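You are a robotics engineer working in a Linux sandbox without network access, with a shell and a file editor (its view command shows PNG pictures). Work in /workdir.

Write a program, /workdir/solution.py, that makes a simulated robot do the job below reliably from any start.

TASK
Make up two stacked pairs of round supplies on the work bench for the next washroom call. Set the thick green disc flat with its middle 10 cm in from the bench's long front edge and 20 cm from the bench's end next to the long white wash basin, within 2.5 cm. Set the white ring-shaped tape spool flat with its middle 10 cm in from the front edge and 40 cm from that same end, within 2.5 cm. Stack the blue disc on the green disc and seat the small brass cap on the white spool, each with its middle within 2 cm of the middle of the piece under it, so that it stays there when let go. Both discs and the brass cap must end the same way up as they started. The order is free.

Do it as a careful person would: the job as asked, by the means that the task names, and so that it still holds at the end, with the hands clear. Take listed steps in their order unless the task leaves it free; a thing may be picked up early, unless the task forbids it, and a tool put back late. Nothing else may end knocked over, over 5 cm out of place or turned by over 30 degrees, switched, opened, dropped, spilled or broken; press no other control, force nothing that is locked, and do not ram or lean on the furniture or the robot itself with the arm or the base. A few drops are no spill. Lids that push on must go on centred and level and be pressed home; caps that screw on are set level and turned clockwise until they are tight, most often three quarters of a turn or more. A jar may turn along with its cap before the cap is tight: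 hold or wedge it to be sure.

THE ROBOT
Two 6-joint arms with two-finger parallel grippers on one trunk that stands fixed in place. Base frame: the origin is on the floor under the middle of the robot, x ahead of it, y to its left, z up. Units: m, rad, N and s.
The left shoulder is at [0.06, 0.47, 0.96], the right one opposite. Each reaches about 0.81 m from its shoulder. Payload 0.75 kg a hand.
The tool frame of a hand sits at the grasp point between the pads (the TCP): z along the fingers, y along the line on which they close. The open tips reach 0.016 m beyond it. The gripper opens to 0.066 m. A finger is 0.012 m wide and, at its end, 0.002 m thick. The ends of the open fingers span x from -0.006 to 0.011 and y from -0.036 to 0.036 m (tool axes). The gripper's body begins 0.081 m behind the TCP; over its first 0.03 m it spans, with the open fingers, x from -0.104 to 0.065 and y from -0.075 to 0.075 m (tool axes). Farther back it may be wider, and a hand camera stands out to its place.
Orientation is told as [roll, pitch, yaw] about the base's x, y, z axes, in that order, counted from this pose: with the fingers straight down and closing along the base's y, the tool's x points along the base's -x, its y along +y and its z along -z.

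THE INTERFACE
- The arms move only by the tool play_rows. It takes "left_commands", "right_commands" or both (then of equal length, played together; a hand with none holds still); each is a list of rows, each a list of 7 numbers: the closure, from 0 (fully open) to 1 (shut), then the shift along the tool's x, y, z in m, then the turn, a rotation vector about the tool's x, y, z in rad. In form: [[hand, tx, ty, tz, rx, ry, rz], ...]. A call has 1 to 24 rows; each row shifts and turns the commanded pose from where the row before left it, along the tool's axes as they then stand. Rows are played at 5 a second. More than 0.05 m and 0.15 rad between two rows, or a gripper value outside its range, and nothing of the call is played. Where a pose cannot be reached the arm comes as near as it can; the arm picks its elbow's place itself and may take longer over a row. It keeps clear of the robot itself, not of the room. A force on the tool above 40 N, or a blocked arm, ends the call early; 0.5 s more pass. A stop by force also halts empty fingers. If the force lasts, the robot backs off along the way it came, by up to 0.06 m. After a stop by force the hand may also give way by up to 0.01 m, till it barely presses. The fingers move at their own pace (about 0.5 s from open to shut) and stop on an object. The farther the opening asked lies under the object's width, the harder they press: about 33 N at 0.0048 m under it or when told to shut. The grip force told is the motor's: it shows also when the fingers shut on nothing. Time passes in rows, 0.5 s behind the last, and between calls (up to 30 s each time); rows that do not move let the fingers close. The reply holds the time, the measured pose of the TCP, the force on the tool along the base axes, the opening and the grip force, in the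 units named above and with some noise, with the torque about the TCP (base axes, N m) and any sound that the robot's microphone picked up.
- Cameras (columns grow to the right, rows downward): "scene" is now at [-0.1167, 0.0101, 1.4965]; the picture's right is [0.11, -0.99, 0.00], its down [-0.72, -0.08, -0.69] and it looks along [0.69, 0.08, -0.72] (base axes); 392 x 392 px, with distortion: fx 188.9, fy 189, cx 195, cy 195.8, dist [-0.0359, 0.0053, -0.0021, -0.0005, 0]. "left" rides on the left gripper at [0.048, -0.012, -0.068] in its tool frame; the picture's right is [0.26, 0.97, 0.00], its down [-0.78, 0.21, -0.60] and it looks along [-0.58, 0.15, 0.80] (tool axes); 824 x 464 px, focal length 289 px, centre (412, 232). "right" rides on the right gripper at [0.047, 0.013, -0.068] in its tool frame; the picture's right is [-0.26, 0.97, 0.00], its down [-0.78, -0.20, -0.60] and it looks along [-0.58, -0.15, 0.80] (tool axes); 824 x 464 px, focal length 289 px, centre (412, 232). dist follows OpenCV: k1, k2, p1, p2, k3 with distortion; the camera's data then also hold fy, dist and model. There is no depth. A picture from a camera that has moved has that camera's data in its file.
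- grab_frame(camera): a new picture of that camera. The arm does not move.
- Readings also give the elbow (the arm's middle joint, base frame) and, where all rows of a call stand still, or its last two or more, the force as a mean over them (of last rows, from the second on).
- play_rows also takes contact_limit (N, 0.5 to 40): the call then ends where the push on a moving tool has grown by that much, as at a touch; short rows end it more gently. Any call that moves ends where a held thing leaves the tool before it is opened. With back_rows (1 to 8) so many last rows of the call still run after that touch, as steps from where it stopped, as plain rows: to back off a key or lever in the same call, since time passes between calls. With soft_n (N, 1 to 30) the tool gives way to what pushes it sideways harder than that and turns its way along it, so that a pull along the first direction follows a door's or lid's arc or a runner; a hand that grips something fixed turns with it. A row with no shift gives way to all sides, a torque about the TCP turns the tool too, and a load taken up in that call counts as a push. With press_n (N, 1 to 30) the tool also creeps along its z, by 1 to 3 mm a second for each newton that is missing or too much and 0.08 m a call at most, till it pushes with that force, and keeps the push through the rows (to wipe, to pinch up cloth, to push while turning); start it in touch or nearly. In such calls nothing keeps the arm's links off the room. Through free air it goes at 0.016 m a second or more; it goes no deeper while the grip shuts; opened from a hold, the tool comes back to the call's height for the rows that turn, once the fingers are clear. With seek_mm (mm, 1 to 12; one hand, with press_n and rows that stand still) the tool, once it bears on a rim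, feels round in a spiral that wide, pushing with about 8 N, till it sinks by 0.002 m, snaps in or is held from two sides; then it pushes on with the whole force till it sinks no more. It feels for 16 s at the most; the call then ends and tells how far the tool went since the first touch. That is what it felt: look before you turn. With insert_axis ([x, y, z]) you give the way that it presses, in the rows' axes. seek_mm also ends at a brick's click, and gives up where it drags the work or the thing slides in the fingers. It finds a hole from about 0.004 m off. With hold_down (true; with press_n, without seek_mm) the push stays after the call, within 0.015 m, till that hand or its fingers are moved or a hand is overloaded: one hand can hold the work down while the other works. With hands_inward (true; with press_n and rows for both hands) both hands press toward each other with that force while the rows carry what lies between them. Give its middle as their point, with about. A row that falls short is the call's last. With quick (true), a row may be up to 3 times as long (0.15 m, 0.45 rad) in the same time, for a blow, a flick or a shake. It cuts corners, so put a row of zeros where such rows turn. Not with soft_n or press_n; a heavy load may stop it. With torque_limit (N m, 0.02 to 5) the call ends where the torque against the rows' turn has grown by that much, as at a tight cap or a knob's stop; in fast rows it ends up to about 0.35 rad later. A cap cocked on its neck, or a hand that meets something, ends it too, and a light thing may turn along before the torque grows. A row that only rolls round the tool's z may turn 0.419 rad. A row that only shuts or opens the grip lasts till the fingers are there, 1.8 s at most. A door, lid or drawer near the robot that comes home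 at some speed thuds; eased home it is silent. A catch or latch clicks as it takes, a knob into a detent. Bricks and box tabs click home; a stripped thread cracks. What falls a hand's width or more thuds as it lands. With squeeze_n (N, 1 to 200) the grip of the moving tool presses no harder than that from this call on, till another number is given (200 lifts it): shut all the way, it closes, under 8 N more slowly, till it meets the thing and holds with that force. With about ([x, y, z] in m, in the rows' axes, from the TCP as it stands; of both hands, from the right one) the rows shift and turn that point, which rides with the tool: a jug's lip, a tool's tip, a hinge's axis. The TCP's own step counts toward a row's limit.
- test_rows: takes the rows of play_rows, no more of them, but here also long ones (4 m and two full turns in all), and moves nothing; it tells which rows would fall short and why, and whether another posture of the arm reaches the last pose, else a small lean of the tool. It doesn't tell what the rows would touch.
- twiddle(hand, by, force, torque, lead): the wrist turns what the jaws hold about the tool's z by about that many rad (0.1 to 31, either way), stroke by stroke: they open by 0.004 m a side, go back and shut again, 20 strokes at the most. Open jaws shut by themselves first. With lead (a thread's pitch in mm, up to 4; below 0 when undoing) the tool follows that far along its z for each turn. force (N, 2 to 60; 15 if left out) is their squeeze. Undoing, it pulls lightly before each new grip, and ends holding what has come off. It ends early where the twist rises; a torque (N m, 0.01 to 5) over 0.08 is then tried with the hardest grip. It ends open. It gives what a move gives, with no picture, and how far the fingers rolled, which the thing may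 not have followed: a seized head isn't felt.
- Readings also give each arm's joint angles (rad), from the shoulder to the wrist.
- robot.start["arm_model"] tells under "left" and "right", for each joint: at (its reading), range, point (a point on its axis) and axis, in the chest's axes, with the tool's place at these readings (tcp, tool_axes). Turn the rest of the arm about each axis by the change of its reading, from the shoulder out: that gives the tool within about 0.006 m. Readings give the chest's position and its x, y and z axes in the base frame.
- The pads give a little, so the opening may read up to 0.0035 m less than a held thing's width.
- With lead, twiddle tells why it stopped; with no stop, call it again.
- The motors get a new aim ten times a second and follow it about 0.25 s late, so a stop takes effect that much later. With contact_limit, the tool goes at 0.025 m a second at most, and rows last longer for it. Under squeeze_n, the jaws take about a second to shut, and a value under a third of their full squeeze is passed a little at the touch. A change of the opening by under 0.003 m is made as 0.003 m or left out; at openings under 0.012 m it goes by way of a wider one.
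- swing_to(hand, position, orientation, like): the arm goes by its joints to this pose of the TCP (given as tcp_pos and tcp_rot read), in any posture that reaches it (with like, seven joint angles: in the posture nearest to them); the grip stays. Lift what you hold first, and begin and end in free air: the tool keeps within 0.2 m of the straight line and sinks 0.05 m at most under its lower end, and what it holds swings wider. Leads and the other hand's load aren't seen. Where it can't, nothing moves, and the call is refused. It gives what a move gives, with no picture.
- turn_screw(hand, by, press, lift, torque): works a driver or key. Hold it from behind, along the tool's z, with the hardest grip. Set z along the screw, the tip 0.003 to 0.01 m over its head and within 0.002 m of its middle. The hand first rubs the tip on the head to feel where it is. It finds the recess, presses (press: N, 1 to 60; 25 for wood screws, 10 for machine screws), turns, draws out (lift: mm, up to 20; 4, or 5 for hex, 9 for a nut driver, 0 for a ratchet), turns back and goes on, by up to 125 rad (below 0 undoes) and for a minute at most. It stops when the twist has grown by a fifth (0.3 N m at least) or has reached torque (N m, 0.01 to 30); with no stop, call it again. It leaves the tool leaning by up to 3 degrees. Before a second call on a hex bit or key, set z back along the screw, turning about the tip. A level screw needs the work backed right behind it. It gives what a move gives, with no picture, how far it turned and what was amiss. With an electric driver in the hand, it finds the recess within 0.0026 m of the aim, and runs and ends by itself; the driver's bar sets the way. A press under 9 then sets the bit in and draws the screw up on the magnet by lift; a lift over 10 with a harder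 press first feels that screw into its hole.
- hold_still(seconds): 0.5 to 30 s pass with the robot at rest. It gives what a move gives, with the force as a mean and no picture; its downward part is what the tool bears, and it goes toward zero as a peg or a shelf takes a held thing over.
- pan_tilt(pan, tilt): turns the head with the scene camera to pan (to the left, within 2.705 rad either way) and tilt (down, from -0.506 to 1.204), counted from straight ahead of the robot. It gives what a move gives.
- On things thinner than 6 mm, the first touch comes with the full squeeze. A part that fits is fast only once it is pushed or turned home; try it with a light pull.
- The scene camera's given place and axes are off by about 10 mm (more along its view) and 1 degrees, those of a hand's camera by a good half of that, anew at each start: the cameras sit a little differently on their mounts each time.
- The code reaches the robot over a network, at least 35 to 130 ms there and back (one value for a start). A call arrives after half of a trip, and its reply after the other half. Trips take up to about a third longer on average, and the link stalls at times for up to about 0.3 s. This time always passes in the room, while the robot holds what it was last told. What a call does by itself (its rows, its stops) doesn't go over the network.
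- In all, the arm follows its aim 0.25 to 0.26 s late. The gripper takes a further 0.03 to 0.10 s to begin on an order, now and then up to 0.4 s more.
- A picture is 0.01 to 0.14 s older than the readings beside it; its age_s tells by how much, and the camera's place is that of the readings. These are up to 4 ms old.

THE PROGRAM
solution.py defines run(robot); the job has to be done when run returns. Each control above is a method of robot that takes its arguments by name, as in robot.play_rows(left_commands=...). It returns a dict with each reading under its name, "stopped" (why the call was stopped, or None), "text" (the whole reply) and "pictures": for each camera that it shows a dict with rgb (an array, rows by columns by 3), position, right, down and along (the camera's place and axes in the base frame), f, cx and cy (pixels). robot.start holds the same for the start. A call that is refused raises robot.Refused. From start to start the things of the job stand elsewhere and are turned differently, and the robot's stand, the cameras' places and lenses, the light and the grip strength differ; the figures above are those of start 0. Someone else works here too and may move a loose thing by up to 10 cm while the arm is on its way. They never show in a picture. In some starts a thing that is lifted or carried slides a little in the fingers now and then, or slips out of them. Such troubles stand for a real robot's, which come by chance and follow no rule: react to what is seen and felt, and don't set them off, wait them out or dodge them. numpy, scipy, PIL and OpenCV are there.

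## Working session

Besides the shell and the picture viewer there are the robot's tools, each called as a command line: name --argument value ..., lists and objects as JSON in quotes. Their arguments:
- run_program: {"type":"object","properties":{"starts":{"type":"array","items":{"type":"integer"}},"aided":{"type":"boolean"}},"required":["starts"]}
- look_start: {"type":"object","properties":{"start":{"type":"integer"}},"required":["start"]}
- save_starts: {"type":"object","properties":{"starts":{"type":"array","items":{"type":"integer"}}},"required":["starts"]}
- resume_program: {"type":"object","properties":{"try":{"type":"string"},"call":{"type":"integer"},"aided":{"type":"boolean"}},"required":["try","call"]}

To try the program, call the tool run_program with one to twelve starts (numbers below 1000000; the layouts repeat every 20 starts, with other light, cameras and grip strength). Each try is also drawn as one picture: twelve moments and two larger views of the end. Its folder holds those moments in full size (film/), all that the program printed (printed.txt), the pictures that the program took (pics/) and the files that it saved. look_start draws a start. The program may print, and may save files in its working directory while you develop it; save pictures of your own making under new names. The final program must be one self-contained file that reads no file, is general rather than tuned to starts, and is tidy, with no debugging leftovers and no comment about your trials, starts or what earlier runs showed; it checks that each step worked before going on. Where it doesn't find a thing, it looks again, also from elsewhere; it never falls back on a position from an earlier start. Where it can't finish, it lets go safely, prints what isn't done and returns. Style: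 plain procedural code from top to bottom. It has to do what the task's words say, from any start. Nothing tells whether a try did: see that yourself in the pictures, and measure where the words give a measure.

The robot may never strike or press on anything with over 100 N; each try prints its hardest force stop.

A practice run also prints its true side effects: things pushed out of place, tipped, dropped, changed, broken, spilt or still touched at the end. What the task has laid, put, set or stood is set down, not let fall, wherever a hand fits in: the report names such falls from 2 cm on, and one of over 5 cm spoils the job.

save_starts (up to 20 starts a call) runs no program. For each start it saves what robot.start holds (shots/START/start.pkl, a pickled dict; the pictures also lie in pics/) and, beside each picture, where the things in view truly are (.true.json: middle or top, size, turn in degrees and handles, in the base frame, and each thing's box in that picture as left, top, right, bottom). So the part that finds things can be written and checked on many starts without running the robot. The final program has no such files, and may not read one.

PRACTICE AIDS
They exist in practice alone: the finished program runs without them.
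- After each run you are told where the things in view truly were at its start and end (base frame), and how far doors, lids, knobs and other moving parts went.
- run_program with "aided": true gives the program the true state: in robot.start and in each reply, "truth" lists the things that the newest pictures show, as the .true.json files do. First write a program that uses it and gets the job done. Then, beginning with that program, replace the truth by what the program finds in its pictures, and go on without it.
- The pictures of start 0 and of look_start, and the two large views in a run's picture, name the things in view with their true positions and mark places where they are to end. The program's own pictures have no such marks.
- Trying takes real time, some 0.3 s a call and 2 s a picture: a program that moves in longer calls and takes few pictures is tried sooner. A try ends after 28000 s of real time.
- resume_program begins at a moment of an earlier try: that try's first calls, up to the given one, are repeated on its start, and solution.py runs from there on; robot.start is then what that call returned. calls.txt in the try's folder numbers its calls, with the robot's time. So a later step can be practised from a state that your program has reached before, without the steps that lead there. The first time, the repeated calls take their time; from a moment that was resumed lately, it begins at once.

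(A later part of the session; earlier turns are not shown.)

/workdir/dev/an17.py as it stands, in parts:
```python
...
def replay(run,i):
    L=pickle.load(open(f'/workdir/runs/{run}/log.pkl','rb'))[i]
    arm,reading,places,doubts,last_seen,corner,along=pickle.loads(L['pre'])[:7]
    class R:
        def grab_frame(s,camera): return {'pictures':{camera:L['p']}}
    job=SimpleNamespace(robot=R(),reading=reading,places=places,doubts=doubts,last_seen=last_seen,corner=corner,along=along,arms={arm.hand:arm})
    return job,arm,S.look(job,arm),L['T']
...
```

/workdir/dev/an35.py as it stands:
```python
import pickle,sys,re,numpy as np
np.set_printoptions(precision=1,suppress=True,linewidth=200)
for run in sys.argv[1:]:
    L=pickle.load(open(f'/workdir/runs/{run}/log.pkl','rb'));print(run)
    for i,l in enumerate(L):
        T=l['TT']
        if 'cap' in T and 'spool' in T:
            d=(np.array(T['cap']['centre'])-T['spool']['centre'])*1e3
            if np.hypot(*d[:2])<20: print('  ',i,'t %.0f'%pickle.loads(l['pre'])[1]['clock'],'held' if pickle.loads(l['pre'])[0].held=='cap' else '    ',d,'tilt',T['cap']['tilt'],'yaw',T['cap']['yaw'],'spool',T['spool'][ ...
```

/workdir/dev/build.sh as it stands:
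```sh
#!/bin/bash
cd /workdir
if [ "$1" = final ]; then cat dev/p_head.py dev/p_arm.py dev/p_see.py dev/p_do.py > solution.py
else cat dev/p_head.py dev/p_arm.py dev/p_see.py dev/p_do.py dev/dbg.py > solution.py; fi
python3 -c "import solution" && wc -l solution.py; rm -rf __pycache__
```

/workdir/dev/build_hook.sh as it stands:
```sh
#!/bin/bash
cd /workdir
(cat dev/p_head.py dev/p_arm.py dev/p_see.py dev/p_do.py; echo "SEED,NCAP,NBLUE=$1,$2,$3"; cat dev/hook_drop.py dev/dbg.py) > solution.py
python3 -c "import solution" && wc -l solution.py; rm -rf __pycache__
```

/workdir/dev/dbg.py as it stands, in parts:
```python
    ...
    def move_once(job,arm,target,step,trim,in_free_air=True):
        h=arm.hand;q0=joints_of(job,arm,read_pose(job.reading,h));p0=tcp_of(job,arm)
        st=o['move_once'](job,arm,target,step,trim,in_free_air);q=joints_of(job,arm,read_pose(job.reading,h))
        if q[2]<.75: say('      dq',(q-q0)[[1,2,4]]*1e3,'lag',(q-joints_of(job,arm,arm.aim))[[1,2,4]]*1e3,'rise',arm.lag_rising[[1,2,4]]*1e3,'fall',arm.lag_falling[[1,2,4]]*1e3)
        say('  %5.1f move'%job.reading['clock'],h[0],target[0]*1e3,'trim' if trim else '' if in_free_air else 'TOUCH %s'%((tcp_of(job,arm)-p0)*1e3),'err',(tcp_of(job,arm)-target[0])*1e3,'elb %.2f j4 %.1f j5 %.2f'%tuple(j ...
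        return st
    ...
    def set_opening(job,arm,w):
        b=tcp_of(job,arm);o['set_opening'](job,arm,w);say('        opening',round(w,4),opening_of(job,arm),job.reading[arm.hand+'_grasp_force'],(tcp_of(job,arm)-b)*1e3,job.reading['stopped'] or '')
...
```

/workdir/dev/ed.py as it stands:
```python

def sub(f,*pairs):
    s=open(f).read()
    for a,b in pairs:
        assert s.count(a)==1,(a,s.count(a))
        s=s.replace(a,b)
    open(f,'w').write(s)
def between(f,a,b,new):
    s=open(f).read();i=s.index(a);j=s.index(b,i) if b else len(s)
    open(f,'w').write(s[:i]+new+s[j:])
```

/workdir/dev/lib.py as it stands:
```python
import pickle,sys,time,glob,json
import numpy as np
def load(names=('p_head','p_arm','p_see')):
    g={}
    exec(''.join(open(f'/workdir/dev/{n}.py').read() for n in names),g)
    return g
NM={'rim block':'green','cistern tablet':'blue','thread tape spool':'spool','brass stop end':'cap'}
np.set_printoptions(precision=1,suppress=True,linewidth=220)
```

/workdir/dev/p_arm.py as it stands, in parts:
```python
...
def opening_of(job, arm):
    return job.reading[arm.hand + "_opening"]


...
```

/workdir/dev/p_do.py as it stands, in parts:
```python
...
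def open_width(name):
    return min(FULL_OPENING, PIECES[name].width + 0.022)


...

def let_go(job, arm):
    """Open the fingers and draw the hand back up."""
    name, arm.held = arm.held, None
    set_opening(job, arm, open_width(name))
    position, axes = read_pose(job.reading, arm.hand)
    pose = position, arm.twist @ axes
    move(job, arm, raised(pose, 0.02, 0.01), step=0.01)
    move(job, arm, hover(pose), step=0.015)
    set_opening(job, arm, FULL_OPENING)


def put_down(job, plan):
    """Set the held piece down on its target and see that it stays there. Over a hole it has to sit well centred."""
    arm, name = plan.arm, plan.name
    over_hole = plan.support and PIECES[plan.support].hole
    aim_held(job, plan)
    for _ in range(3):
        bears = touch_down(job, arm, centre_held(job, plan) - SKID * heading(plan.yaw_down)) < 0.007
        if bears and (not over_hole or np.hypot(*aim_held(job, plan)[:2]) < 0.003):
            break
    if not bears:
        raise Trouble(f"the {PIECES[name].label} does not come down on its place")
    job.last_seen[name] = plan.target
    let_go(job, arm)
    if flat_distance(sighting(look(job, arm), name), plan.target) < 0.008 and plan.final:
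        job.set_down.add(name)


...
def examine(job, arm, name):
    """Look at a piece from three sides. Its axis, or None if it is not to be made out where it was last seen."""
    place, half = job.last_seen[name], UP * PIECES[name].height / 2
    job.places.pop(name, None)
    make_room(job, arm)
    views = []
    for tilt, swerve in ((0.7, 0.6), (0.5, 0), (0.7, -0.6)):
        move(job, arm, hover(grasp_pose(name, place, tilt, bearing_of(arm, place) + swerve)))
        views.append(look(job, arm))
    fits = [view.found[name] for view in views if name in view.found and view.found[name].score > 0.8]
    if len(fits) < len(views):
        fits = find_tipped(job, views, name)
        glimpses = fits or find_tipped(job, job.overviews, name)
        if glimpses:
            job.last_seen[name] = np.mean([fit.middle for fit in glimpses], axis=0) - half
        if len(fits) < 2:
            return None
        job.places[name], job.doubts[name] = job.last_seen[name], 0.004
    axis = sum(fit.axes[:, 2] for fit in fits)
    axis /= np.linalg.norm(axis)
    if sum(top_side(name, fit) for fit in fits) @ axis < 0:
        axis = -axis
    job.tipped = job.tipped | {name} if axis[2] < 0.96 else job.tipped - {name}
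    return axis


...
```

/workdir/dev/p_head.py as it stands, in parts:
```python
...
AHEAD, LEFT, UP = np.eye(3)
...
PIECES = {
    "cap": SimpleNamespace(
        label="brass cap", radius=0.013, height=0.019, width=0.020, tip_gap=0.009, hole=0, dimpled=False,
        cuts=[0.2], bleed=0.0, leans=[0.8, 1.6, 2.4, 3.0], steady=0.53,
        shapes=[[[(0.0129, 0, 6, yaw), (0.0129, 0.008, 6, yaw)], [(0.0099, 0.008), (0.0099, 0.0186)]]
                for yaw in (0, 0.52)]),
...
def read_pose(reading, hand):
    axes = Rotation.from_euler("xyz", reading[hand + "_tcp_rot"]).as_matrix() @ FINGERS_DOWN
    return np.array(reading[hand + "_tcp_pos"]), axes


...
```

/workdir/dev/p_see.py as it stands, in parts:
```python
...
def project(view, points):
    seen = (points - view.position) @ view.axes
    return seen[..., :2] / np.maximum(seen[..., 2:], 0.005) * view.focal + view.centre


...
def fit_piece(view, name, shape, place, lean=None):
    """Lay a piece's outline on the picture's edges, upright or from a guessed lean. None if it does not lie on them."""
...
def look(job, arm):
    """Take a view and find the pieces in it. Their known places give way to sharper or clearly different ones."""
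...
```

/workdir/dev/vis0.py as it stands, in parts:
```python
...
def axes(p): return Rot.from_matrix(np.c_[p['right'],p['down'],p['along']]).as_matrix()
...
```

```bash
cd /workdir; python3 dev/an35.py 031_start119; tail -22 runs/031_start119/trace.txt | cut -c1-200; cat > dev/an37.py <<'E'
# lean of the upper pieces as fitted in the views of the last inspection
import sys,pickle,glob,re,os
sys.path.insert(0,'/workdir/dev')
import numpy as np
from lib import load
from types import SimpleNamespace
S=SimpleNamespace(**load())
for run in sorted(glob.glob('/workdir/runs/%s_start*'%sys.argv[1])):
    if not os.path.exists(run+'/log.pkl'): continue
    L=pickle.load(open(run+'/log.pkl','rb'));line=run[-12:]
    for name,ls in(('blue',L[-6:-3]),('cap',L[-3:])):
        ax=[];sc=[]
        for l in ls:
            arm,reading,places,doubts,last_seen,corner,along=pickle.loads(l['pre'])[:7]
            class R:
                def grab_frame(s,camera): return {'pictures':{camera:l['p']}}
            job=SimpleNamespace(robot=R(),reading=reading,places=places,doubts=doubts,last_seen=last_seen,corner=corner,along=along,arms={arm.hand:arm})
            v=S.look(job,arm)
            if name not in v.found: continue
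            f=v.found[name];v.hidden=v.fingers
            fs=[S.fit_piece(v,name,sh,f.place,np.zeros(3)) for sh in S.PIECES[name].shapes];fs=[x for x in fs if x]
            if fs: g=max(fs,key=lambda x:x.score);ax.append(g.axes[:,2]);sc.append((f.score,g.score))
        if ax:
            m=np.mean(ax,0);line+=' | %s true %2d lean %4.1f each %s sc %s'%(name,ls[-1]['TT'][name]['tilt'] if name in ls[-1]['TT'] else -1,np.degrees(np.arctan2(np.hypot(*m[:2]),m[2])),np.degrees(np.arccos(np.array(ax)[:,2])).round(),(np.array(sc)[:,0]*100).round())
    print(line,flush=True)
E
python3 dev/an37.py '03[01]'
```

```text
031_start119
   27 t 164 held [-1.  0. 31.] tilt 0 yaw 106.0 spool [0.603, 0.09, 0.867] 95.0
   28 t 166 held [-1. -1. 24.] tilt 0 yaw 106.0 spool [0.603, 0.09, 0.867] 95.0
   29 t 169 held [-2.  0. 17.] tilt 1 yaw 106.0 spool [0.605, 0.089, 0.867] 95.0
   30 t 175      [-2.  2. 18.] tilt 12 yaw 97.0 spool [0.606, 0.09, 0.867] 95.0
   31 t 184      [-2.  2. 18.] tilt 12 yaw 97.0 spool [0.606, 0.09, 0.867] 95.0
   32 t 186      [-2.  2. 18.] tilt 12 yaw 97.0 spool [0.606, 0.09, 0.867] 95.0
   33 t 189      [-2.  2. 18.] tilt 12 yaw 97.0 spool [0.606, 0.09, 0.867] 95.0
   34 t 198      [-2.  2. 18.] tilt 12 yaw 97.0 spool [0.606, 0.09, 0.867] 95.0
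   35 t 201      [-2.  2. 18.] tilt 12 yaw 97.0 spool [0.606, 0.09, 0.867] 95.0
   36 t 204      [-2.  2. 18.] tilt 12 yaw 97.0 spool [0.606, 0.09, 0.867] 95.0
        opening 0.066 0.0661 0.0 [-1.6  0.8 -0.3] 
        LOOK 30 l tw [-1.   1.6  1.7] eye 1.00  TILT cap 12 [0.604, 0.092, 0.885] |cap [607  86 876][ 3 -6  4] 0.88 d4 |spool [607  85 863][ 1 -5  3] 0.81 d4 |green [ 602 -110  864][ 2 -4  4] 0.75 d9
PLAN None
  179.9 move l [ 360.  380. 1120.]  err [-4.8  1.7  8.5] elb 1.80 j4 -0.0 j5 1.36 F [11.9, -6.2, 7.3] op 0.0661  
  183.8 move r [ 590.4 -151.7  967.4]  err [-1.3 -0.3 -0.6] elb 1.06 j4 0.6 j5 1.03 F [-21.0, -7.8, -3.5] op 0.0648  
        LOOK 31 r tw [-3.6 -3.7  0.1] eye 1.00  TILT cap 12 [0.604, 0.092, 0.885] |cap [620 123 869][16 31 -3] 0.57 d12 |blue [ 607 -111  889][ 8 -5  7] 0.95 d4 |green [ 609 -108  863][ 9 -2  3] 0.86 
  186.3 move r [ 581.2 -131.7  968.4]  err [-1.5  0.4 -0.8] elb 0.99 j4 0.1 j5 1.03 F [-20.4, -12.9, -4.8] op 0.0648  
        LOOK 32 r tw [-2.2 -3.9  0.6] eye 1.00  TILT cap 12 [0.604, 0.092, 0.885] |blue [ 605 -115  882][ 6 -9  0] 0.99 d4 |spool [614  79 861][  8 -11   1] 0.68 d9 |green [ 606 -115  861][ 6 -9  1] 0
  189.1 move r [ 566.7 -115.1  967.4]  err [-0.1 -0.2 -0.3] elb 1.04 j4 -0.5 j5 1.01 F [-13.9, -14.9, -2.8] op 0.0648  
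        LOOK 33 r tw [-1.2 -4.1  3. ] eye 1.00  TILT cap 12 [0.604, 0.092, 0.885] |blue [ 605 -123  879][  6 -17  -3] 0.99 d4 |green [ 607 -123  857][  7 -17  -3] 0.78 d4
  193.5 move r [ 360. -380. 1120.]  err [-4.7  0.9  6.7] elb 1.74 j4 0.0 j5 1.45 F [7.0, 2.7, -2.0] op 0.0648  
  197.9 move l [568.8  86.5 965.6]  err [-0.1  0.1 -2. ] elb 1.02 j4 -0.6 j5 0.95 F [-16.4, 19.6, -2.9] op 0.0661  
        LOOK 34 l tw [-1.3  1.2  2.1] eye 1.00  TILT cap 12 [0.604, 0.092, 0.885] |cap [608  88 878][ 4 -4  6] 0.69 d4 |spool [607  86 865][ 1 -4  5] 0.80 d4
  200.9 move l [583.9 102.6 966.5]  err [ 1.6 -2.   0.6] elb 0.85 j4 -0.0 j5 1.05 F [-26.2, 17.6, -6.9] op 0.0661  
        LOOK 35 l tw [-1.1  1.6  1.7] eye 1.00  TILT cap 12 [0.604, 0.092, 0.885] |cap [607  86 877][ 3 -6  5] 0.89 d4 |blue [ 601 -115  883][ 2 -9  1] 0.73 d11 |spool [607  85 863][ 1 -5  3] 0.81 d4 
  203.5 move l [593.8 122.2 965.6]  err [ 1.7 -0.2 -0.5] elb 0.95 j4 0.5 j5 1.01 F [-18.8, 8.0, -3.2] op 0.0661  
        LOOK 36 l tw [-0.7  1.8  1.2] eye 1.00  TILT cap 12 [0.604, 0.092, 0.885] |cap [605  84 874][ 1 -8  2] 0.74 d4 |blue [ 599 -112  883][ 0 -6  1] 0.61 d11 |spool [606  85 862][ 0 -5  2] 0.78 d4 
TIPPED? cap [607.1  87.7 887.8] ['10/-41 0.92', '11/-35 0.98', '10/-24 0.97'] 12.7s truth [([0.604, 0.092, 0.885], 12, 97.0)]
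        opening 0.0881 0.0661 0.0 [ 0.7  0.4 -0.8] 
  220.1 move l [ 589.3  140.3 1023.1] TOUCH [-5.8 19.6 51.2] err [ 1.1  1.7 -7.6] elb 0.89 j4 0.5 j5 1.14 F [-1.0, 0.5, -9.0] op 0.0661  
        opening 0.066 0.0661 0.0 [-0.2  1.4 -1.3] 
PRINT Both stacks are in place.
030_start100 | blue true  0 lean  0.2 each [1. 1. 1.] sc [97. 99. 99.] | cap true  0 lean  0.7 each [3. 3. 1.] sc [85. 84. 89.]
030_start101 | blue true  0 lean  0.7 each [2. 1. 1.] sc [92. 98. 99.] | cap true  0 lean  1.4 each [3. 3. 2.] sc [84. 89. 87.]
030_start102 | blue true  0 lean  0.1 each [2. 1. 1.] sc [94. 99. 99.] | cap true  0 lean  0.9 each [1. 2. 1.] sc [87. 88. 91.]
030_start103 | blue true  0 lean  0.5 each [1. 0. 1.] sc [95. 98. 97.] | cap true  0 lean  0.4 each [2. 3. 0.] sc [89. 84. 92.]
030_start104 | blue true  0 lean  0.5 each [2. 0. 1.] sc [94. 97. 99.] | cap true  0 lean  1.3 each [0. 2. 2.] sc [91. 94. 98.]
030_start105 | blue true  0 lean  0.4 each [1. 1. 1.] sc [94. 99. 99.] | cap true  0 lean  2.0 each [2. 3. 5.] sc [95. 95. 89.]
030_start106 | cap true  0 lean  1.5 each [1.] sc [94.]
030_start107 | blue true  0 lean  0.3 each [1. 1. 1.] sc [93. 99. 99.] | cap true  0 lean  0.6 each [5. 3. 2.] sc [85. 89. 90.]
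030_start108 | blue true  0 lean  0.2 each [1. 1. 1.] sc [94. 99. 99.] | cap true  0 lean  1.2 each [2. 3. 2.] sc [98. 81. 87.]
030_start109 | blue true  0 lean  0.8 each [2. 1. 1.] sc [94. 99. 99.] | cap true  0 lean  1.4 each [1. 3. 1.] sc [96. 89. 97.]
031_start106 | blue true  0 lean  0.7 each [1. 1. 1.] sc [ 93.  99. 100.] | cap true  0 lean  1.2 each [4. 2. 0.] sc [92. 92. 98.]
031_start110 | blue true  0 lean  0.2 each [1. 1. 1.] sc [95. 99. 99.] | cap true  0 lean  0.3 each [1. 1. 0.] sc [99. 99. 96.]
031_start111 | blue true  0 lean  0.7 each [2. 1. 1.] sc [92. 98. 99.] | cap true  0 lean  0.8 each [2. 0. 1.] sc [90. 89. 92.]
031_start112 | blue true  0 lean  0.2 each [1. 1. 1.] sc [97. 99. 99.] | cap true  0 lean  2.4 each [4. 5. 3.] sc [84. 78. 87.]
031_start113 | blue true  0 lean  0.4 each [1. 0. 2.] sc [93. 99. 96.] | cap true  0 lean  0.7 each [5. 6. 3.] sc [89. 91. 92.]
031_start114 | blue true  0 lean  0.2 each [1. 1. 1.] sc [95. 99. 98.] | cap true  0 lean  1.3 each [2. 3. 1.] sc [92. 82. 92.]
031_start115 | blue true  0 lean  1.3 each [2. 2. 2.] sc [97. 98. 98.] | cap true  0 lean  1.5 each [2. 0. 3.] sc [92. 89. 91.]
031_start116 | blue true  0 lean  0.4 each [1. 0. 1.] sc [93. 98. 99.] | cap true  0 lean  2.9 each [3. 2. 5.] sc [86. 90. 91.]
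031_start117 | blue true  0 lean  0.4 each [2. 0. 1.] sc [92. 98. 99.] | cap true  0 lean  0.6 each [2. 1. 1.] sc [87. 82. 88.]
031_start118 | blue true  0 lean  0.8 each [2. 1. 1.] sc [87. 98. 98.] | cap true  0 lean  4.0 each [4. 6. 4.] sc [74. 79. 84.]
031_start119 | blue true  0 lean  0.3 each [2. 1. 1.] sc [95. 99. 99.] | cap true 12 lean 10.5 each [10. 12. 10.] sc [69. 89. 74.]
```

```bash
cd /workdir; cat > /tmp/e3.py <<'E'
import sys;sys.path.insert(0,'/workdir/dev')
from ed import sub,between
sub('/workdir/dev/p_do.py',
('''def let_go(job, arm):
    """Open the fingers and draw the hand back up."""
    name, arm.held = arm.held, None
    set_opening(job, arm, open_width(name))
''','''def let_go(job, arm, gingerly=False):
    """Open the fingers and draw the hand back up. Gingerly, they first rise a little, so as not to drag the piece."""
    name, arm.held = arm.held, None
    if gingerly:
        set_opening(job, arm, opening_of(job, arm) + 0.005)
        position, axes = read_pose(job.reading, arm.hand)
        move_once(job, arm, (position + 0.006 * UP, axes), 0.005, trim=False, in_free_air=False)
    set_opening(job, arm, open_width(name))
'''),
('''    job.last_seen[name] = plan.target
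    let_go(job, arm)
''','''    job.last_seen[name] = plan.target
    let_go(job, arm, gingerly=over_hole)
'''),
('''((0.7, 0.6), (0.5, 0), (0.7, -0.6))''','''((0.7, 0.6), (0.7, -0.6), (0.5, 0))'''),
('''if axis[2] < 0.96 else''','''if axis[2] < 0.988 else'''),
)
E
python3 /tmp/e3.py; dev/build.sh
```

```text
1441 solution.py
```

run_program --starts '[113,112,116,119,101,104,138,131,129,133,135,122]' --aided true

```text
start 113: the program ran to its end; ended at 243 s after 148 calls; force stops 0; side effects: none; picture: runs/032_start113/film.png
truly, at the start (base frame, m): rim block middle [0.6, -0.166, 0.871], turned -58.0 degrees; thread tape spool middle [0.569, 0.253, 0.867], turned -80.0 degrees; cistern tablet middle [0.549, 0.029, 0.869], turned 106.0 degrees; brass stop end middle [0.552, 0.14, 0.869], turned 177.0 degrees
truly, at the end (base frame, m): rim block middle [0.609, -0.063, 0.871], turned -49.0 degrees; thread tape spool middle [0.599, 0.141, 0.867], turned -90.0 degrees; cistern tablet middle [0.611, -0.064, 0.891], turned 100.0 degrees; brass stop end middle [0.601, 0.14, 0.884], turned 179.0 degrees
truly, parts that move: kitchen scale tare button slides from 0 (shut) to 2 (open) mm: -0 at the start, -0 to -0 on the way, -0 at the end; floor cleaner trigger turns from 0 (shut) to 20 (open) degrees: -0 at the start, -0 to -0 on the way, -0 at the end; glass cleaner trigger turns from 0 (shut) to 20 (open) degrees: -0 at the start, -0 to -0 on the way, -0 at the end
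Both stacks are in place.

start 112: the program ran to its end; ended at 319 s after 185 calls; force stops 0; side effects: none; picture: runs/032_start112/film.png
truly, at the start (base frame, m): rim block middle [0.533, -0.206, 0.871], turned -1.0 degrees; work bench top [0.877, 0.5, 0.86], turned -90.0 degrees; thread tape spool middle [0.557, 0.353, 0.867], turned 170.0 degrees; cistern tablet middle [0.601, -0.048, 0.869], turned -175.0 degrees; brass stop end middle [0.574, 0.202, 0.869], turned 150.0 degrees
truly, at the end (base frame, m): rim block middle [0.6, -0.112, 0.871], turned 5.0 degrees; thread tape spool middle [0.602, 0.093, 0.867], turned 147.0 degrees; cistern tablet middle [0.602, -0.111, 0.891], turned 164.0 degrees; brass stop end middle [0.603, 0.094, 0.884], turned 142.0 degrees
truly, parts that move: floor cleaner trigger turns from 0 (shut) to 20 (open) degrees: -0 at the start, -0 to -0 on the way, -0 at the end; kitchen scale tare button slides from 0 (shut) to 2 (open) mm: -0 at the start, -0 to -0 on the way, -0 at the end; scrubber on-off key slides from 0 (shut) to 4 (open) mm: -0 at the start, -0 to -0 on the way, -0 at the end; scrubber brush turns from 0 (shut) to 360 (open) degrees: 0 at the start, 0 to 0 on the way, 0 at the end; glass cleaner trigger turns from 0 (shut) to 20 (open) degrees: -0 at the start, -0 to -0 on the way, -0 at the end
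Note: the blue disc slipped out of the right hand.
Both stacks are in place.

start 116: the program ran to its end; ended at 219 s after 126 calls; force stops 0; side effects: none; picture: runs/032_start116/film.png
truly, at the start (base frame, m): rim block middle [0.559, -0.25, 0.871], turned 174.0 degrees; thread tape spool middle [0.552, 0.2, 0.867], turned -98.0 degrees; cistern tablet middle [0.531, -0.028, 0.869], turned -109.0 degrees; brass stop end middle [0.556, 0.146, 0.869], turned -52.0 degrees
truly, at the end (base frame, m): rim block middle [0.6, -0.111, 0.871], turned -175.0 degrees; thread tape spool middle [0.6, 0.088, 0.867], turned -105.0 degrees; cistern tablet middle [0.601, -0.11, 0.891], turned -117.0 degrees; brass stop end middle [0.601, 0.087, 0.884], turned -53.0 degrees
truly, parts that move: floor cleaner trigger turns from 0 (shut) to 20 (open) degrees: -0 at the start, -0 to -0 on the way, -0 at the end; kitchen scale tare button slides from 0 (shut) to 2 (open) mm: -0 at the start, -0 to -0 on the way, -0 at the end; glass cleaner trigger turns from 0 (shut) to 20 (open) degrees: -0 at the start, -0 to -0 on the way, -0 at the end
Both stacks are in place.

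start 119: the program ran to its end; ended at 243 s after 152 calls; force stops 0; side effects: none; picture: runs/032_start119/film.png
truly, at the start (base frame, m): rim block middle [0.533, -0.165, 0.871], turned 35.0 degrees; thread tape spool middle [0.535, 0.321, 0.867], turned 114.0 degrees; cistern tablet middle [0.524, -0.062, 0.869], turned 119.0 degrees; brass stop end middle [0.55, 0.21, 0.869], turned 100.0 degrees; strength tester pen middle [0.782, 0.172, 0.869], turned -90.0 degrees
truly, at the end (base frame, m): rim block middle [0.599, -0.106, 0.871], turned 35.0 degrees; thread tape spool middle [0.605, 0.086, 0.867], turned 96.0 degrees; cistern tablet middle [0.599, -0.106, 0.891], turned 110.0 degrees; brass stop end middle [0.607, 0.085, 0.884], turned 100.0 degrees
truly, parts that move: floor cleaner trigger turns from 0 (shut) to 20 (open) degrees: -0 at the start, -0 to -0 on the way, -0 at the end; kitchen scale tare button slides from 0 (shut) to 2 (open) mm: -0 at the start, -0 to -0 on the way, -0 at the end; glass cleaner trigger turns from 0 (shut) to 20 (open) degrees: -0 at the start, -0 to -0 on the way, -0 at the end; scrubber on-off key slides from 0 (shut) to 4 (open) mm: -0 at the start, -0 to -0 on the way, -0 at the end
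Both stacks are in place.

start 101: the program ran to its end; ended at 308 s after 191 calls; force stops 0; side effects: none; picture: runs/032_start101/film.png
truly, at the start (base frame, m): rim block middle [0.635, -0.219, 0.871], turned 86.0 degrees; thread tape spool middle [0.578, 0.376, 0.867], turned -173.0 degrees; cistern tablet middle [0.603, -0.042, 0.869], turned -118.0 degrees; brass stop end middle [0.603, 0.239, 0.869], turned 93.0 degrees; strength tester pen middle [0.782, 0.172, 0.869], turned -90.0 degrees
truly, at the end (base frame, m): rim block middle [0.6, -0.11, 0.871], turned 92.0 degrees; thread tape spool middle [0.601, 0.087, 0.867], turned 163.0 degrees; cistern tablet middle [0.6, -0.11, 0.891], turned -137.0 degrees; brass stop end middle [0.602, 0.087, 0.884], turned 80.0 degrees
truly, parts that move: floor cleaner trigger turns from 0 (shut) to 20 (open) degrees: -0 at the start, -0 to -0 on the way, -0 at the end; kitchen scale tare button slides from 0 (shut) to 2 (open) mm: -0 at the start, -0 to -0 on the way, -0 at the end; glass cleaner trigger turns from 0 (shut) to 20 (open) degrees: -0 at the start, -0 to -0 on the way, -0 at the end; scrubber on-off key slides from 0 (shut) to 4 (open) mm: -0 at the start, -0 to -0 on the way, -0 at the end; scrubber brush turns from 0 (shut) to 360 (open) degrees: 0 at the start, 0 to 0 on the way, 0 at the end
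Note: the green disc is not where it was.
Both stacks are in place.

start 104: the program ran to its end; ended at 253 s after 162 calls; force stops 0; side effects: none; picture: runs/032_start104/film.png
truly, at the start (base frame, m): rim block middle [0.53, -0.173, 0.871], turned -141.0 degrees; thread tape spool middle [0.563, 0.418, 0.867], turned 44.0 degrees; cistern tablet middle [0.617, 0.024, 0.869], turned -22.0 degrees; brass stop end middle [0.583, 0.311, 0.869], turned 19.0 degrees
truly, at the end (base frame, m): rim block middle [0.603, -0.056, 0.871], turned -134.0 degrees; thread tape spool middle [0.6, 0.15, 0.867], turned 19.0 degrees; cistern tablet middle [0.604, -0.056, 0.891], turned -35.0 degrees; brass stop end middle [0.601, 0.152, 0.884], turned 5.0 degrees
truly, parts that move: kitchen scale tare button slides from 0 (shut) to 2 (open) mm: -0 at the start, -0 to -0 on the way, -0 at the end; floor cleaner trigger turns from 0 (shut) to 20 (open) degrees: -0 at the start, -0 to -0 on the way, -0 at the end; glass cleaner trigger turns from 0 (shut) to 20 (open) degrees: -0 at the start, -0 to -0 on the way, -0 at the end; scrubber brush turns from 0 (shut) to 360 (open) degrees: 0 at the start, 0 to 0 on the way, 0 at the end
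Both stacks are in place.

start 138: the program ran to its end; ended at 270 s after 178 calls; force stops 0; side effects: none; picture: runs/032_start138/film.png
truly, at the start (base frame, m): rim block middle [0.645, -0.162, 0.871], turned 167.0 degrees; thread tape spool middle [0.569, 0.359, 0.867], turned 153.0 degrees; cistern tablet middle [0.613, 0.056, 0.869], turned -5.0 degrees; brass stop end middle [0.542, 0.271, 0.869], turned 133.0 degrees
truly, at the end (base frame, m): rim block middle [0.599, -0.059, 0.871], turned 176.0 degrees; thread tape spool middle [0.601, 0.14, 0.867], turned 133.0 degrees; cistern tablet middle [0.598, -0.057, 0.891], turned -34.0 degrees; brass stop end middle [0.601, 0.14, 0.884], turned 116.0 degrees
truly, parts that move: kitchen scale tare button slides from 0 (shut) to 2 (open) mm: -0 at the start, -0 to -0 on the way, -0 at the end; floor cleaner trigger turns from 0 (shut) to 20 (open) degrees: -0 at the start, -0 to -0 on the way, -0 at the end; glass cleaner trigger turns from 0 (shut) to 20 (open) degrees: -0 at the start, -0 to -0 on the way, -0 at the end; scrubber on-off key slides from 0 (shut) to 4 (open) mm: -0 at the start, -0 to -0 on the way, -0 at the end
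Note: the blue disc slipped out of the left hand.
Both stacks are in place.

start 131: the program ran to its end; ended at 272 s after 169 calls; force stops 0; side effects: none; picture: runs/032_start131/film.png
truly, at the start (base frame, m): rim block middle [0.536, -0.174, 0.871], turned 99.0 degrees; thread tape spool middle [0.577, 0.373, 0.867], turned -62.0 degrees; cistern tablet middle [0.678, 0.056, 0.869], turned -30.0 degrees; brass stop end middle [0.57, 0.28, 0.869], turned -168.0 degrees
truly, at the end (base frame, m): rim block middle [0.607, -0.062, 0.871], turned 104.0 degrees; thread tape spool middle [0.603, 0.151, 0.867], turned -83.0 degrees; cistern tablet middle [0.607, -0.061, 0.891], turned -76.0 degrees; brass stop end middle [0.605, 0.149, 0.884], turned -179.0 degrees
truly, parts that move: kitchen scale tare button slides from 0 (shut) to 2 (open) mm: -0 at the start, -0 to -0 on the way, -0 at the end; floor cleaner trigger turns from 0 (shut) to 20 (open) degrees: -0 at the start, -0 to -0 on the way, -0 at the end; glass cleaner trigger turns from 0 (shut) to 20 (open) degrees: -0 at the start, -0 to -0 on the way, -0 at the end
Both stacks are in place.

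start 129: the program ran to its end; ended at 258 s after 156 calls; force stops 0; side effects: none; picture: runs/032_start129/film.png
truly, at the start (base frame, m): rim block middle [0.602, -0.168, 0.871], turned 151.0 degrees; thread tape spool middle [0.562, 0.294, 0.867], turned 74.0 degrees; cistern tablet middle [0.664, 0.03, 0.869], turned 116.0 degrees; brass stop end middle [0.56, 0.229, 0.869], turned -50.0 degrees; strength tester pen middle [0.782, 0.222, 0.869], turned -90.0 degrees
truly, at the end (base frame, m): rim block middle [0.599, -0.061, 0.871], turned 160.0 degrees; thread tape spool middle [0.601, 0.144, 0.867], turned 60.0 degrees; cistern tablet middle [0.599, -0.062, 0.891], turned 115.0 degrees; brass stop end middle [0.601, 0.143, 0.884], turned -60.0 degrees
truly, parts that move: kitchen scale tare button slides from 0 (shut) to 2 (open) mm: -0 at the start, -0 to -0 on the way, -0 at the end; floor cleaner trigger turns from 0 (shut) to 20 (open) degrees: -0 at the start, -0 to -0 on the way, -0 at the end; glass cleaner trigger turns from 0 (shut) to 20 (open) degrees: -0 at the start, -0 to -0 on the way, -0 at the end
Both stacks are in place.

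start 133: the program ran to its end; ended at 233 s after 154 calls; force stops 0; side effects: none; picture: runs/032_start133/film.png
truly, at the start (base frame, m): rim block middle [0.6, -0.166, 0.871], turned -58.0 degrees; thread tape spool middle [0.569, 0.253, 0.867], turned -80.0 degrees; cistern tablet middle [0.549, 0.029, 0.869], turned 106.0 degrees; brass stop end middle [0.552, 0.14, 0.869], turned 177.0 degrees
truly, at the end (base frame, m): rim block middle [0.608, -0.07, 0.871], turned -49.0 degrees; thread tape spool middle [0.603, 0.134, 0.867], turned -98.0 degrees; cistern tablet middle [0.608, -0.068, 0.891], turned 99.0 degrees; brass stop end middle [0.603, 0.136, 0.884], turned 179.0 degrees
truly, parts that move: kitchen scale tare button slides from 0 (shut) to 2 (open) mm: -0 at the start, -0 to -0 on the way, -0 at the end; floor cleaner trigger turns from 0 (shut) to 20 (open) degrees: -0 at the start, -0 to -0 on the way, -0 at the end; glass cleaner trigger turns from 0 (shut) to 20 (open) degrees: -0 at the start, -0 to -0 on the way, -0 at the end
Both stacks are in place.

start 135: the program ran to its end; ended at 215 s after 136 calls; force stops 0; side effects: none; picture: runs/032_start135/film.png
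truly, at the start (base frame, m): rim block middle [0.558, -0.205, 0.871], turned 71.0 degrees; thread tape spool middle [0.551, 0.333, 0.867], turned -134.0 degrees; cistern tablet middle [0.57, 0.02, 0.869], turned 166.0 degrees; brass stop end middle [0.545, 0.166, 0.869], turned 8.0 degrees
truly, at the end (base frame, m): rim block middle [0.598, -0.109, 0.871], turned 77.0 degrees; thread tape spool middle [0.604, 0.089, 0.867], turned -154.0 degrees; cistern tablet middle [0.598, -0.107, 0.891], turned 156.0 degrees; brass stop end middle [0.603, 0.088, 0.884], turned 5.0 degrees
truly, parts that move: floor cleaner trigger turns from 0 (shut) to 20 (open) degrees: -0 at the start, -0 to -0 on the way, -0 at the end; kitchen scale tare button slides from 0 (shut) to 2 (open) mm: -0 at the start, -0 to -0 on the way, -0 at the end; glass cleaner trigger turns from 0 (shut) to 20 (open) degrees: -0 at the start, -0 to -0 on the way, -0 at the end; scrubber on-off key slides from 0 (shut) to 4 (open) mm: -0 at the start, -0 to -0 on the way, -0 at the end
Both stacks are in place.

start 122: the program ran to its end; ended at 227 s after 137 calls; force stops 0; side effects: none; picture: runs/032_start122/film.png
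truly, at the start (base frame, m): rim block middle [0.653, -0.339, 0.871], turned -1.0 degrees; thread tape spool middle [0.581, 0.205, 0.867], turned 88.0 degrees; cistern tablet middle [0.53, -0.207, 0.869], turned 130.0 degrees; brass stop end middle [0.552, 0.092, 0.869], turned 133.0 degrees
truly, at the end (base frame, m): rim block middle [0.601, -0.157, 0.871], turned 18.0 degrees; thread tape spool middle [0.599, 0.037, 0.867], turned 76.0 degrees; cistern tablet middle [0.601, -0.156, 0.891], turned 136.0 degrees; brass stop end middle [0.598, 0.038, 0.884], turned 131.0 degrees
truly, parts that move: floor cleaner trigger turns from 0 (shut) to 20 (open) degrees: -0 at the start, -0 to -0 on the way, -0 at the end; kitchen scale tare button slides from 0 (shut) to 2 (open) mm: -0 at the start, -0 to -0 on the way, -0 at the end; glass cleaner trigger turns from 0 (shut) to 20 (open) degrees: -0 at the start, -0 to -0 on the way, -0 at the end; scrubber on-off key slides from 0 (shut) to 4 (open) mm: -0 at the start, -0 to -0 on the way, -0 at the end
Both stacks are in place.
```

```bash
cd /workdir; python3 dev/an30.py '032' v | cut -c1-150; grep -h "bench" runs/032_start{113,133,131,104}/trace.txt | sed 's/{.*//' | tail -24; dev/build_hook.sh 5 2 0
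```

```text
32_start101 l 35 [ 0.   0.   0.   0.   0.3  0.7 -6.   0.1 -0.   0.  -0.1  0.1  0.8  0.6  0. ]
32_start104 l 25 [ 0.5 -0.9  0.   0.  -0.4  0.5 -8.1 -0.6  0.4 -0.1  0.3  1.1 -0.2  2.2  0. ]
32_start112 l 30 [ 0.2  1.4  1.6  1.1  0.3 -0.8 -6.4  0.1 -0.   0.1  0.   0.   0.2  1.4  0. ]
32_start113 l 25 [ 0.   0.   0.   0.   0.7  1.1 -8.5  1.  -0.2  1.6 -0.9  0.2  2.2  0.2  0. ]
32_start116 l 35 [ 1.4 -0.2  0.   0.   1.4 -0.1 -7.1 -0.  -0.1  0.   0.   0.   1.4 -0.2  0. ]
32_start119 l 35 [-0.8 -0.6  0.6 -0.8  1.7 -0.8 -5.5  0.1 -0.   0.1 -0.6  0.5  2.2  0.3  0. ]
32_start122 l 40 [ 0.   0.   0.2  1.4  0.5 -0.3 -6.6  0.   0.1  0.1 -1.1 -0.  -1.4  0.2  0. ]
32_start129 l 25 [-0.5  0.9  0.   0.   1.9 -0.3 -7.5  1.4  0.2 -0.6 -0.3 -0.1  0.5 -0.9  0. ]
32_start131 l 25 [-1.4  0.3 -0.9 -0.5  2.8 -0.4 -6.6  0.4  0.   0.2  0.1 -0.1  2.7 -0.7  0. ]
32_start133 l 25 [ 0.3  1.4  0.3  1.4  0.6  0.6 -6.9  0.1 -0.1  0.2  0.1 -0.1 -1.1  1.7  0. ]
32_start135 l 35 [ 0.   0.  -0.8 -0.6  1.6 -0.2 -3.9  1.8 -0.1  3.1  0.3  0.1 -0.2 -1.4  0. ]
32_start138 l 25 [ 0.3  1.4  0.9  0.5 -0.4 -0.6 -6.8  0.   0.   0.1  0.2 -0.2  0.   0.   0. ]
est(2) true-before(2) touch(3) relax(3) open(2) true-after(2) tilt
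cap 12 tipped 0
 mean [ 0.   0.3  0.2  0.2  0.9 -0.  -6.7  0.4  0.   0.4 -0.2  0.1  0.6  0.3  0. ]
 std  [0.7 0.7 0.6 0.7 0.9 0.6 1.2 0.6 0.2 0.9 0.5 0.3 1.3 1.  0. ]
 |d| [0.  1.  1.  1.4 1.4 1.4 1.4 2.  2.2 2.2 2.2 2.8]
blue 12 tipped 0
 mean [-0.9 -0.1 -0.4 -0.   1.   0.2 -6.2  0.   0.   0.1 -0.2  0.   0.7  0.3  0. ]
 std  [0.9 1.  0.7 1.2 0.7 1.4 1.3 0.2 0.1 0.1 0.5 0.5 0.7 1.1 0. ]
 |d| [0.  0.  1.  1.  1.  1.  1.4 2.  2.  2.2 2.2 2.2]
        bench [501.4] [] 
        bench [501.4 505.5] [-255.4] 
        bench [501.4 505.5 497. ] [-255.4] 
        bench [501.4 505.5 497.  506. ] [-255.4 -258.8] 
        bench [503.1] [] 
        bench [503.1 513.1] [-255.5] 
        bench [503.1 513.1 498.3] [-255.5] 
        bench [503.1 513.1 498.3 507.3] [-255.5] 
        bench [503.1 513.1 498.3 507.3 495.3] [-255.5 -267.1] 
        bench [500.8] [] 
        bench [500.8 502. ] [-256.2] 
        bench [500.8 502.  504. ] [-256.2] 
        bench [500.8 502.  504.  505.7] [-256.2] 
        bench [500.8 502.  504.  505.7 504.3] [-256.2] 
        bench [500.8 502.  504.  505.7 504.3 504.3] [-256.2] 
        bench [500.8 502.  504.  505.7 504.3 504.3 507.5] [-256.2 -251.1] 
        bench [510.1] [] 
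        bench [510.1 495.5] [-254.9] 
        bench [510.1 495.5 513.5] [-254.9] 
        bench [510.1 495.5 513.5 500.4] [-254.9] 
        bench [510.1 495.5 513.5 500.4 504.9] [-254.9] 
        bench [510.1 495.5 513.5 500.4 504.9 502.9] [-254.9] 
        bench [510.1 495.5 513.5 500.4 504.9 502.9 499.7] [-254.9 -251.3] 
1465 solution.py
```

run_program --starts '[0,3,5,10,14,17]' --aided true

```text
start 0: the program ran to its end; ended at 478 s after 274 calls; force stops 0; side effects: none; picture: runs/033_start0/film.png
truly, at the start (base frame, m): rim block middle [0.563, -0.231, 0.871], turned 148.0 degrees; thread tape spool middle [0.592, 0.421, 0.867], turned -105.0 degrees; cistern tablet middle [0.615, 0.074, 0.869], turned 67.0 degrees; brass stop end middle [0.582, 0.268, 0.869], turned 98.0 degrees
truly, at the end (base frame, m): rim block middle [0.563, -0.231, 0.871], turned 148.0 degrees; thread tape spool middle [0.603, 0.137, 0.867], turned -126.0 degrees; cistern tablet middle [0.615, 0.074, 0.869], turned 67.0 degrees; brass stop end middle [0.603, 0.137, 0.884], turned 2.0 degrees
truly, parts that move: kitchen scale tare button slides from 0 (shut) to 2 (open) mm: -0 at the start, -0 to -0 on the way, -0 at the end; floor cleaner trigger turns from 0 (shut) to 20 (open) degrees: -0 at the start, -0 to -0 on the way, -0 at the end; scrubber on-off key slides from 0 (shut) to 4 (open) mm: -0 at the start, -0 to -0 on the way, -0 at the end; scrubber brush turns from 0 (shut) to 360 (open) degrees: 0 at the start, 0 to 0 on the way, 0 at the end; glass cleaner trigger turns from 0 (shut) to 20 (open) degrees: -0 at the start, -0 to -0 on the way, -0 at the end
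Note: the brass cap is not where it was.
DROP cap [ 0.7 -2.9  0. ]
Note: the brass cap slipped out of the left hand.
Note: the brass cap has tipped.
Note: the brass cap has tipped.
DROP cap [-13.1 -16.5   0. ]
Note: the brass cap slipped out of the left hand.
Note: the brass cap has tipped.
Note: the brass cap has tipped.
Both stacks are in place.

start 3: the program ran to its end; ended at 396 s after 216 calls; force stops 0; side effects: none; picture: runs/033_start3/film.png
truly, at the start (base frame, m): rim block middle [0.645, -0.182, 0.871], turned 100.0 degrees; thread tape spool middle [0.553, 0.407, 0.867], turned 73.0 degrees; cistern tablet middle [0.6, 0.073, 0.869], turned 162.0 degrees; brass stop end middle [0.549, 0.272, 0.869], turned -47.0 degrees
truly, at the end (base frame, m): rim block middle [0.645, -0.182, 0.871], turned 100.0 degrees; thread tape spool middle [0.599, 0.142, 0.867], turned 15.0 degrees; cistern tablet middle [0.6, 0.073, 0.869], turned 162.0 degrees; brass stop end middle [0.601, 0.14, 0.884], turned 0.0 degrees
truly, parts that move: kitchen scale tare button slides from 0 (shut) to 2 (open) mm: -0 at the start, -0 to -0 on the way, -0 at the end; floor cleaner trigger turns from 0 (shut) to 20 (open) degrees: -0 at the start, -0 to -0 on the way, -0 at the end; scrubber brush turns from 0 (shut) to 360 (open) degrees: 0 at the start, 0 to 0 on the way, 0 at the end; glass cleaner trigger turns from 0 (shut) to 20 (open) degrees: -0 at the start, -0 to -0 on the way, -0 at the end; scrubber on-off key slides from 0 (shut) to 4 (open) mm: -0 at the start, -0 to -0 on the way, -0 at the end
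DROP cap [-10.1 -21.1   0. ]
Note: the brass cap slipped out of the left hand.
Note: the brass cap has tipped.
Note: the brass cap has tipped.
DROP cap [-1.3  0.9  0. ]
Note: the brass cap slipped out of the left hand.
Note: the brass cap has tipped.
Both stacks are in place.

start 5: the program ran to its end; ended at 325 s after 181 calls; force stops 0; side effects: none; picture: runs/033_start5/film.png
truly, at the start (base frame, m): rim block middle [0.687, -0.15, 0.871], turned 150.0 degrees; work bench top [0.877, 0.5, 0.86], turned -90.0 degrees; thread tape spool middle [0.584, 0.247, 0.867], turned 134.0 degrees; cistern tablet middle [0.53, 0.001, 0.869], turned 7.0 degrees; brass stop end middle [0.565, 0.164, 0.869], turned 52.0 degrees
truly, at the end (base frame, m): rim block middle [0.687, -0.15, 0.871], turned 150.0 degrees; thread tape spool middle [0.601, 0.092, 0.867], turned 118.0 degrees; cistern tablet middle [0.53, 0.001, 0.869], turned 7.0 degrees; brass stop end middle [0.599, 0.09, 0.884], turned -34.0 degrees
truly, parts that move: floor cleaner trigger turns from 0 (shut) to 20 (open) degrees: -0 at the start, -0 to -0 on the way, -0 at the end; kitchen scale tare button slides from 0 (shut) to 2 (open) mm: -0 at the start, -0 to -0 on the way, -0 at the end; glass cleaner trigger turns from 0 (shut) to 20 (open) degrees: -0 at the start, -0 to -0 on the way, -0 at the end; dosing pump slides from 0 (shut) to 30 (open) mm: -0 at the start, -0 to -0 on the way, -0 at the end; scrubber on-off key slides from 0 (shut) to 4 (open) mm: -0 at the start, -0 to -0 on the way, -0 at the end; scrubber brush turns from 0 (shut) to 360 (open) degrees: 0 at the start, 0 to 0 on the way, 0 at the end
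DROP cap [  8.6 -20.    0. ]
Note: the brass cap slipped out of the left hand.
DROP cap [22.2  0.4  0. ]
Note: the brass cap slipped out of the left hand.
Note: the brass cap has tipped.
Note: the brass cap has tipped.
Both stacks are in place.

start 10: the program ran to its end; ended at 599 s after 335 calls; force stops 0; side effects: none; picture: runs/033_start10/film.png
truly, at the start (base frame, m): rim block middle [0.629, -0.309, 0.871], turned 49.0 degrees; thread tape spool middle [0.553, 0.171, 0.867], turned -110.0 degrees; cistern tablet middle [0.639, -0.082, 0.869], turned -32.0 degrees; brass stop end middle [0.564, 0.099, 0.869], turned 154.0 degrees
truly, at the end (base frame, m): rim block middle [0.629, -0.309, 0.871], turned 49.0 degrees; thread tape spool middle [0.599, 0.042, 0.867], turned -118.0 degrees; cistern tablet middle [0.639, -0.082, 0.869], turned -32.0 degrees; brass stop end middle [0.598, 0.043, 0.884], turned 23.0 degrees
truly, parts that move: floor cleaner trigger turns from 0 (shut) to 20 (open) degrees: -0 at the start, -0 to -0 on the way, -0 at the end; kitchen scale tare button slides from 0 (shut) to 2 (open) mm: -0 at the start, -0 to -0 on the way, -0 at the end; glass cleaner trigger turns from 0 (shut) to 20 (open) degrees: -0 at the start, -0 to -0 on the way, -0 at the end; scrubber brush turns from 0 (shut) to 360 (open) degrees: 0 at the start, 0 to 0 on the way, 0 at the end; scrubber on-off key slides from 0 (shut) to 4 (open) mm: -0 at the start, -0 to -0 on the way, -0 at the end
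DROP cap [20.7 -5.9  0. ]
Note: the brass cap slipped out of the left hand.
Note: the brass cap has tipped.
Note: the brass cap has tipped.
DROP cap [  6.8 -22.2   0. ]
Note: the brass cap slipped out of the left hand.
Note: the brass cap has tipped.
Note: the brass cap has tipped.
Note: the brass cap has tipped.
Note: the white spool is not where it was.
Both stacks are in place.

start 14: the program ran to its end; ended at 523 s after 274 calls; force stops 0; side effects: none; picture: runs/033_start14/film.png
truly, at the start (base frame, m): rim block middle [0.65, -0.179, 0.871], turned -117.0 degrees; thread tape spool middle [0.543, 0.266, 0.867], turned -92.0 degrees; cistern tablet middle [0.575, -0.022, 0.869], turned 70.0 degrees; brass stop end middle [0.533, 0.189, 0.869], turned 64.0 degrees
truly, at the end (base frame, m): rim block middle [0.65, -0.179, 0.871], turned -117.0 degrees; thread tape spool middle [0.601, 0.086, 0.867], turned -103.0 degrees; cistern tablet middle [0.575, -0.022, 0.869], turned 70.0 degrees; brass stop end middle [0.601, 0.088, 0.884], turned -65.0 degrees
truly, parts that move: kitchen scale tare button slides from 0 (shut) to 2 (open) mm: -0 at the start, -0 to -0 on the way, -0 at the end; floor cleaner trigger turns from 0 (shut) to 20 (open) degrees: -0 at the start, -0 to -0 on the way, -0 at the end; glass cleaner trigger turns from 0 (shut) to 20 (open) degrees: -0 at the start, -0 to -0 on the way, -0 at the end; scrubber brush turns from 0 (shut) to 360 (open) degrees: 0 at the start, 0 to 0 on the way, 0 at the end; scrubber on-off key slides from 0 (shut) to 4 (open) mm: -0 at the start, -0 to -0 on the way, -0 at the end
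DROP cap [-24.7 -11.9   0. ]
Note: the brass cap slipped out of the left hand.
Note: the brass cap has tipped.
Note: the brass cap has tipped.
Note: the brass cap slipped out of the left hand.
Note: the brass cap has tipped.
DROP cap [-17.8 -16.5   0. ]
Note: the brass cap slipped out of the left hand.
Note: the brass cap has tipped.
Note: the brass cap has tipped.
Both stacks are in place.

start 17: the program ran to its end; ended at 545 s after 294 calls; force stops 0; side effects: none; picture: runs/033_start17/film.png
truly, at the start (base frame, m): rim block middle [0.642, -0.261, 0.871], turned -16.0 degrees; thread tape spool middle [0.552, 0.288, 0.867], turned 4.0 degrees; cistern tablet middle [0.656, -0.046, 0.869], turned 90.0 degrees; brass stop end middle [0.546, 0.135, 0.869], turned -114.0 degrees
truly, at the end (base frame, m): rim block middle [0.642, -0.261, 0.871], turned -16.0 degrees; thread tape spool middle [0.6, 0.088, 0.867], turned -12.0 degrees; cistern tablet middle [0.656, -0.046, 0.869], turned 90.0 degrees; brass stop end middle [0.6, 0.088, 0.884], turned -75.0 degrees
truly, parts that move: floor cleaner trigger turns from 0 (shut) to 20 (open) degrees: -0 at the start, -0 to -0 on the way, -0 at the end; kitchen scale tare button slides from 0 (shut) to 2 (open) mm: -0 at the start, -0 to -0 on the way, -0 at the end; glass cleaner trigger turns from 0 (shut) to 20 (open) degrees: -0 at the start, -0 to -0 on the way, -0 at the end; scrubber brush turns from 0 (shut) to 360 (open) degrees: 0 at the start, 0 to 0 on the way, 0 at the end; scrubber on-off key slides from 0 (shut) to 4 (open) mm: -0 at the start, -0 to -0 on the way, -0 at the end; dosing pump slides from 0 (shut) to 30 (open) mm: -0 at the start, -0 to -0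 on the way, -0 at the end
DROP cap [-15.3 -21.7   0. ]
Note: the brass cap slipped out of the left hand.
Note: the brass cap has tipped.
Note: the brass cap has tipped.
DROP cap [  9.2 -19.7   0. ]
Note: the brass cap slipped out of the left hand.
Note: the brass cap has tipped.
Note: the brass cap has tipped.
Note: the brass cap slipped out of the left hand.
Note: the brass cap has tipped.
Note: the brass cap slipped out of the left hand.
Note: the brass cap slipped out of the left hand.
Both stacks are in place.
```

```bash
cd /workdir; cat > /tmp/t.py <<'E'
import sys,pickle
sys.path.insert(0,'/workdir/dev')
import numpy as np, cv2
from lib import load
from types import SimpleNamespace
from an17 import replay,S
ims=[]
for run,idx in(('032_start131',(3,4)),('032_start104',(3,4)),('032_start133',(3,4))):
    row=[]
    for i in idx:
        job,arm,v,T=replay(run,i)
        im=v.picture['rgb'].copy();im[v.hidden>.5]=im[v.hidden>.5]//2+np.array([60,0,0],np.uint8)
        ym=min(p[1] for p in job.places.values())
        for y in (ym,ym-.02,-.26):
            a,b=S.project(v,np.array([[.514,y,v.level],[.614,y,v.level]])).astype(int);cv2.line(im,tuple(a),tuple(b),(0,255,255),1)
        row.append(im[:330,180:780])
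    ims.append(np.hstack(row))
cv2.imwrite('/tmp/a.png',np.vstack(ims)[...,::-1])
E
python3 /tmp/t.py
```

```text
(no output)
```

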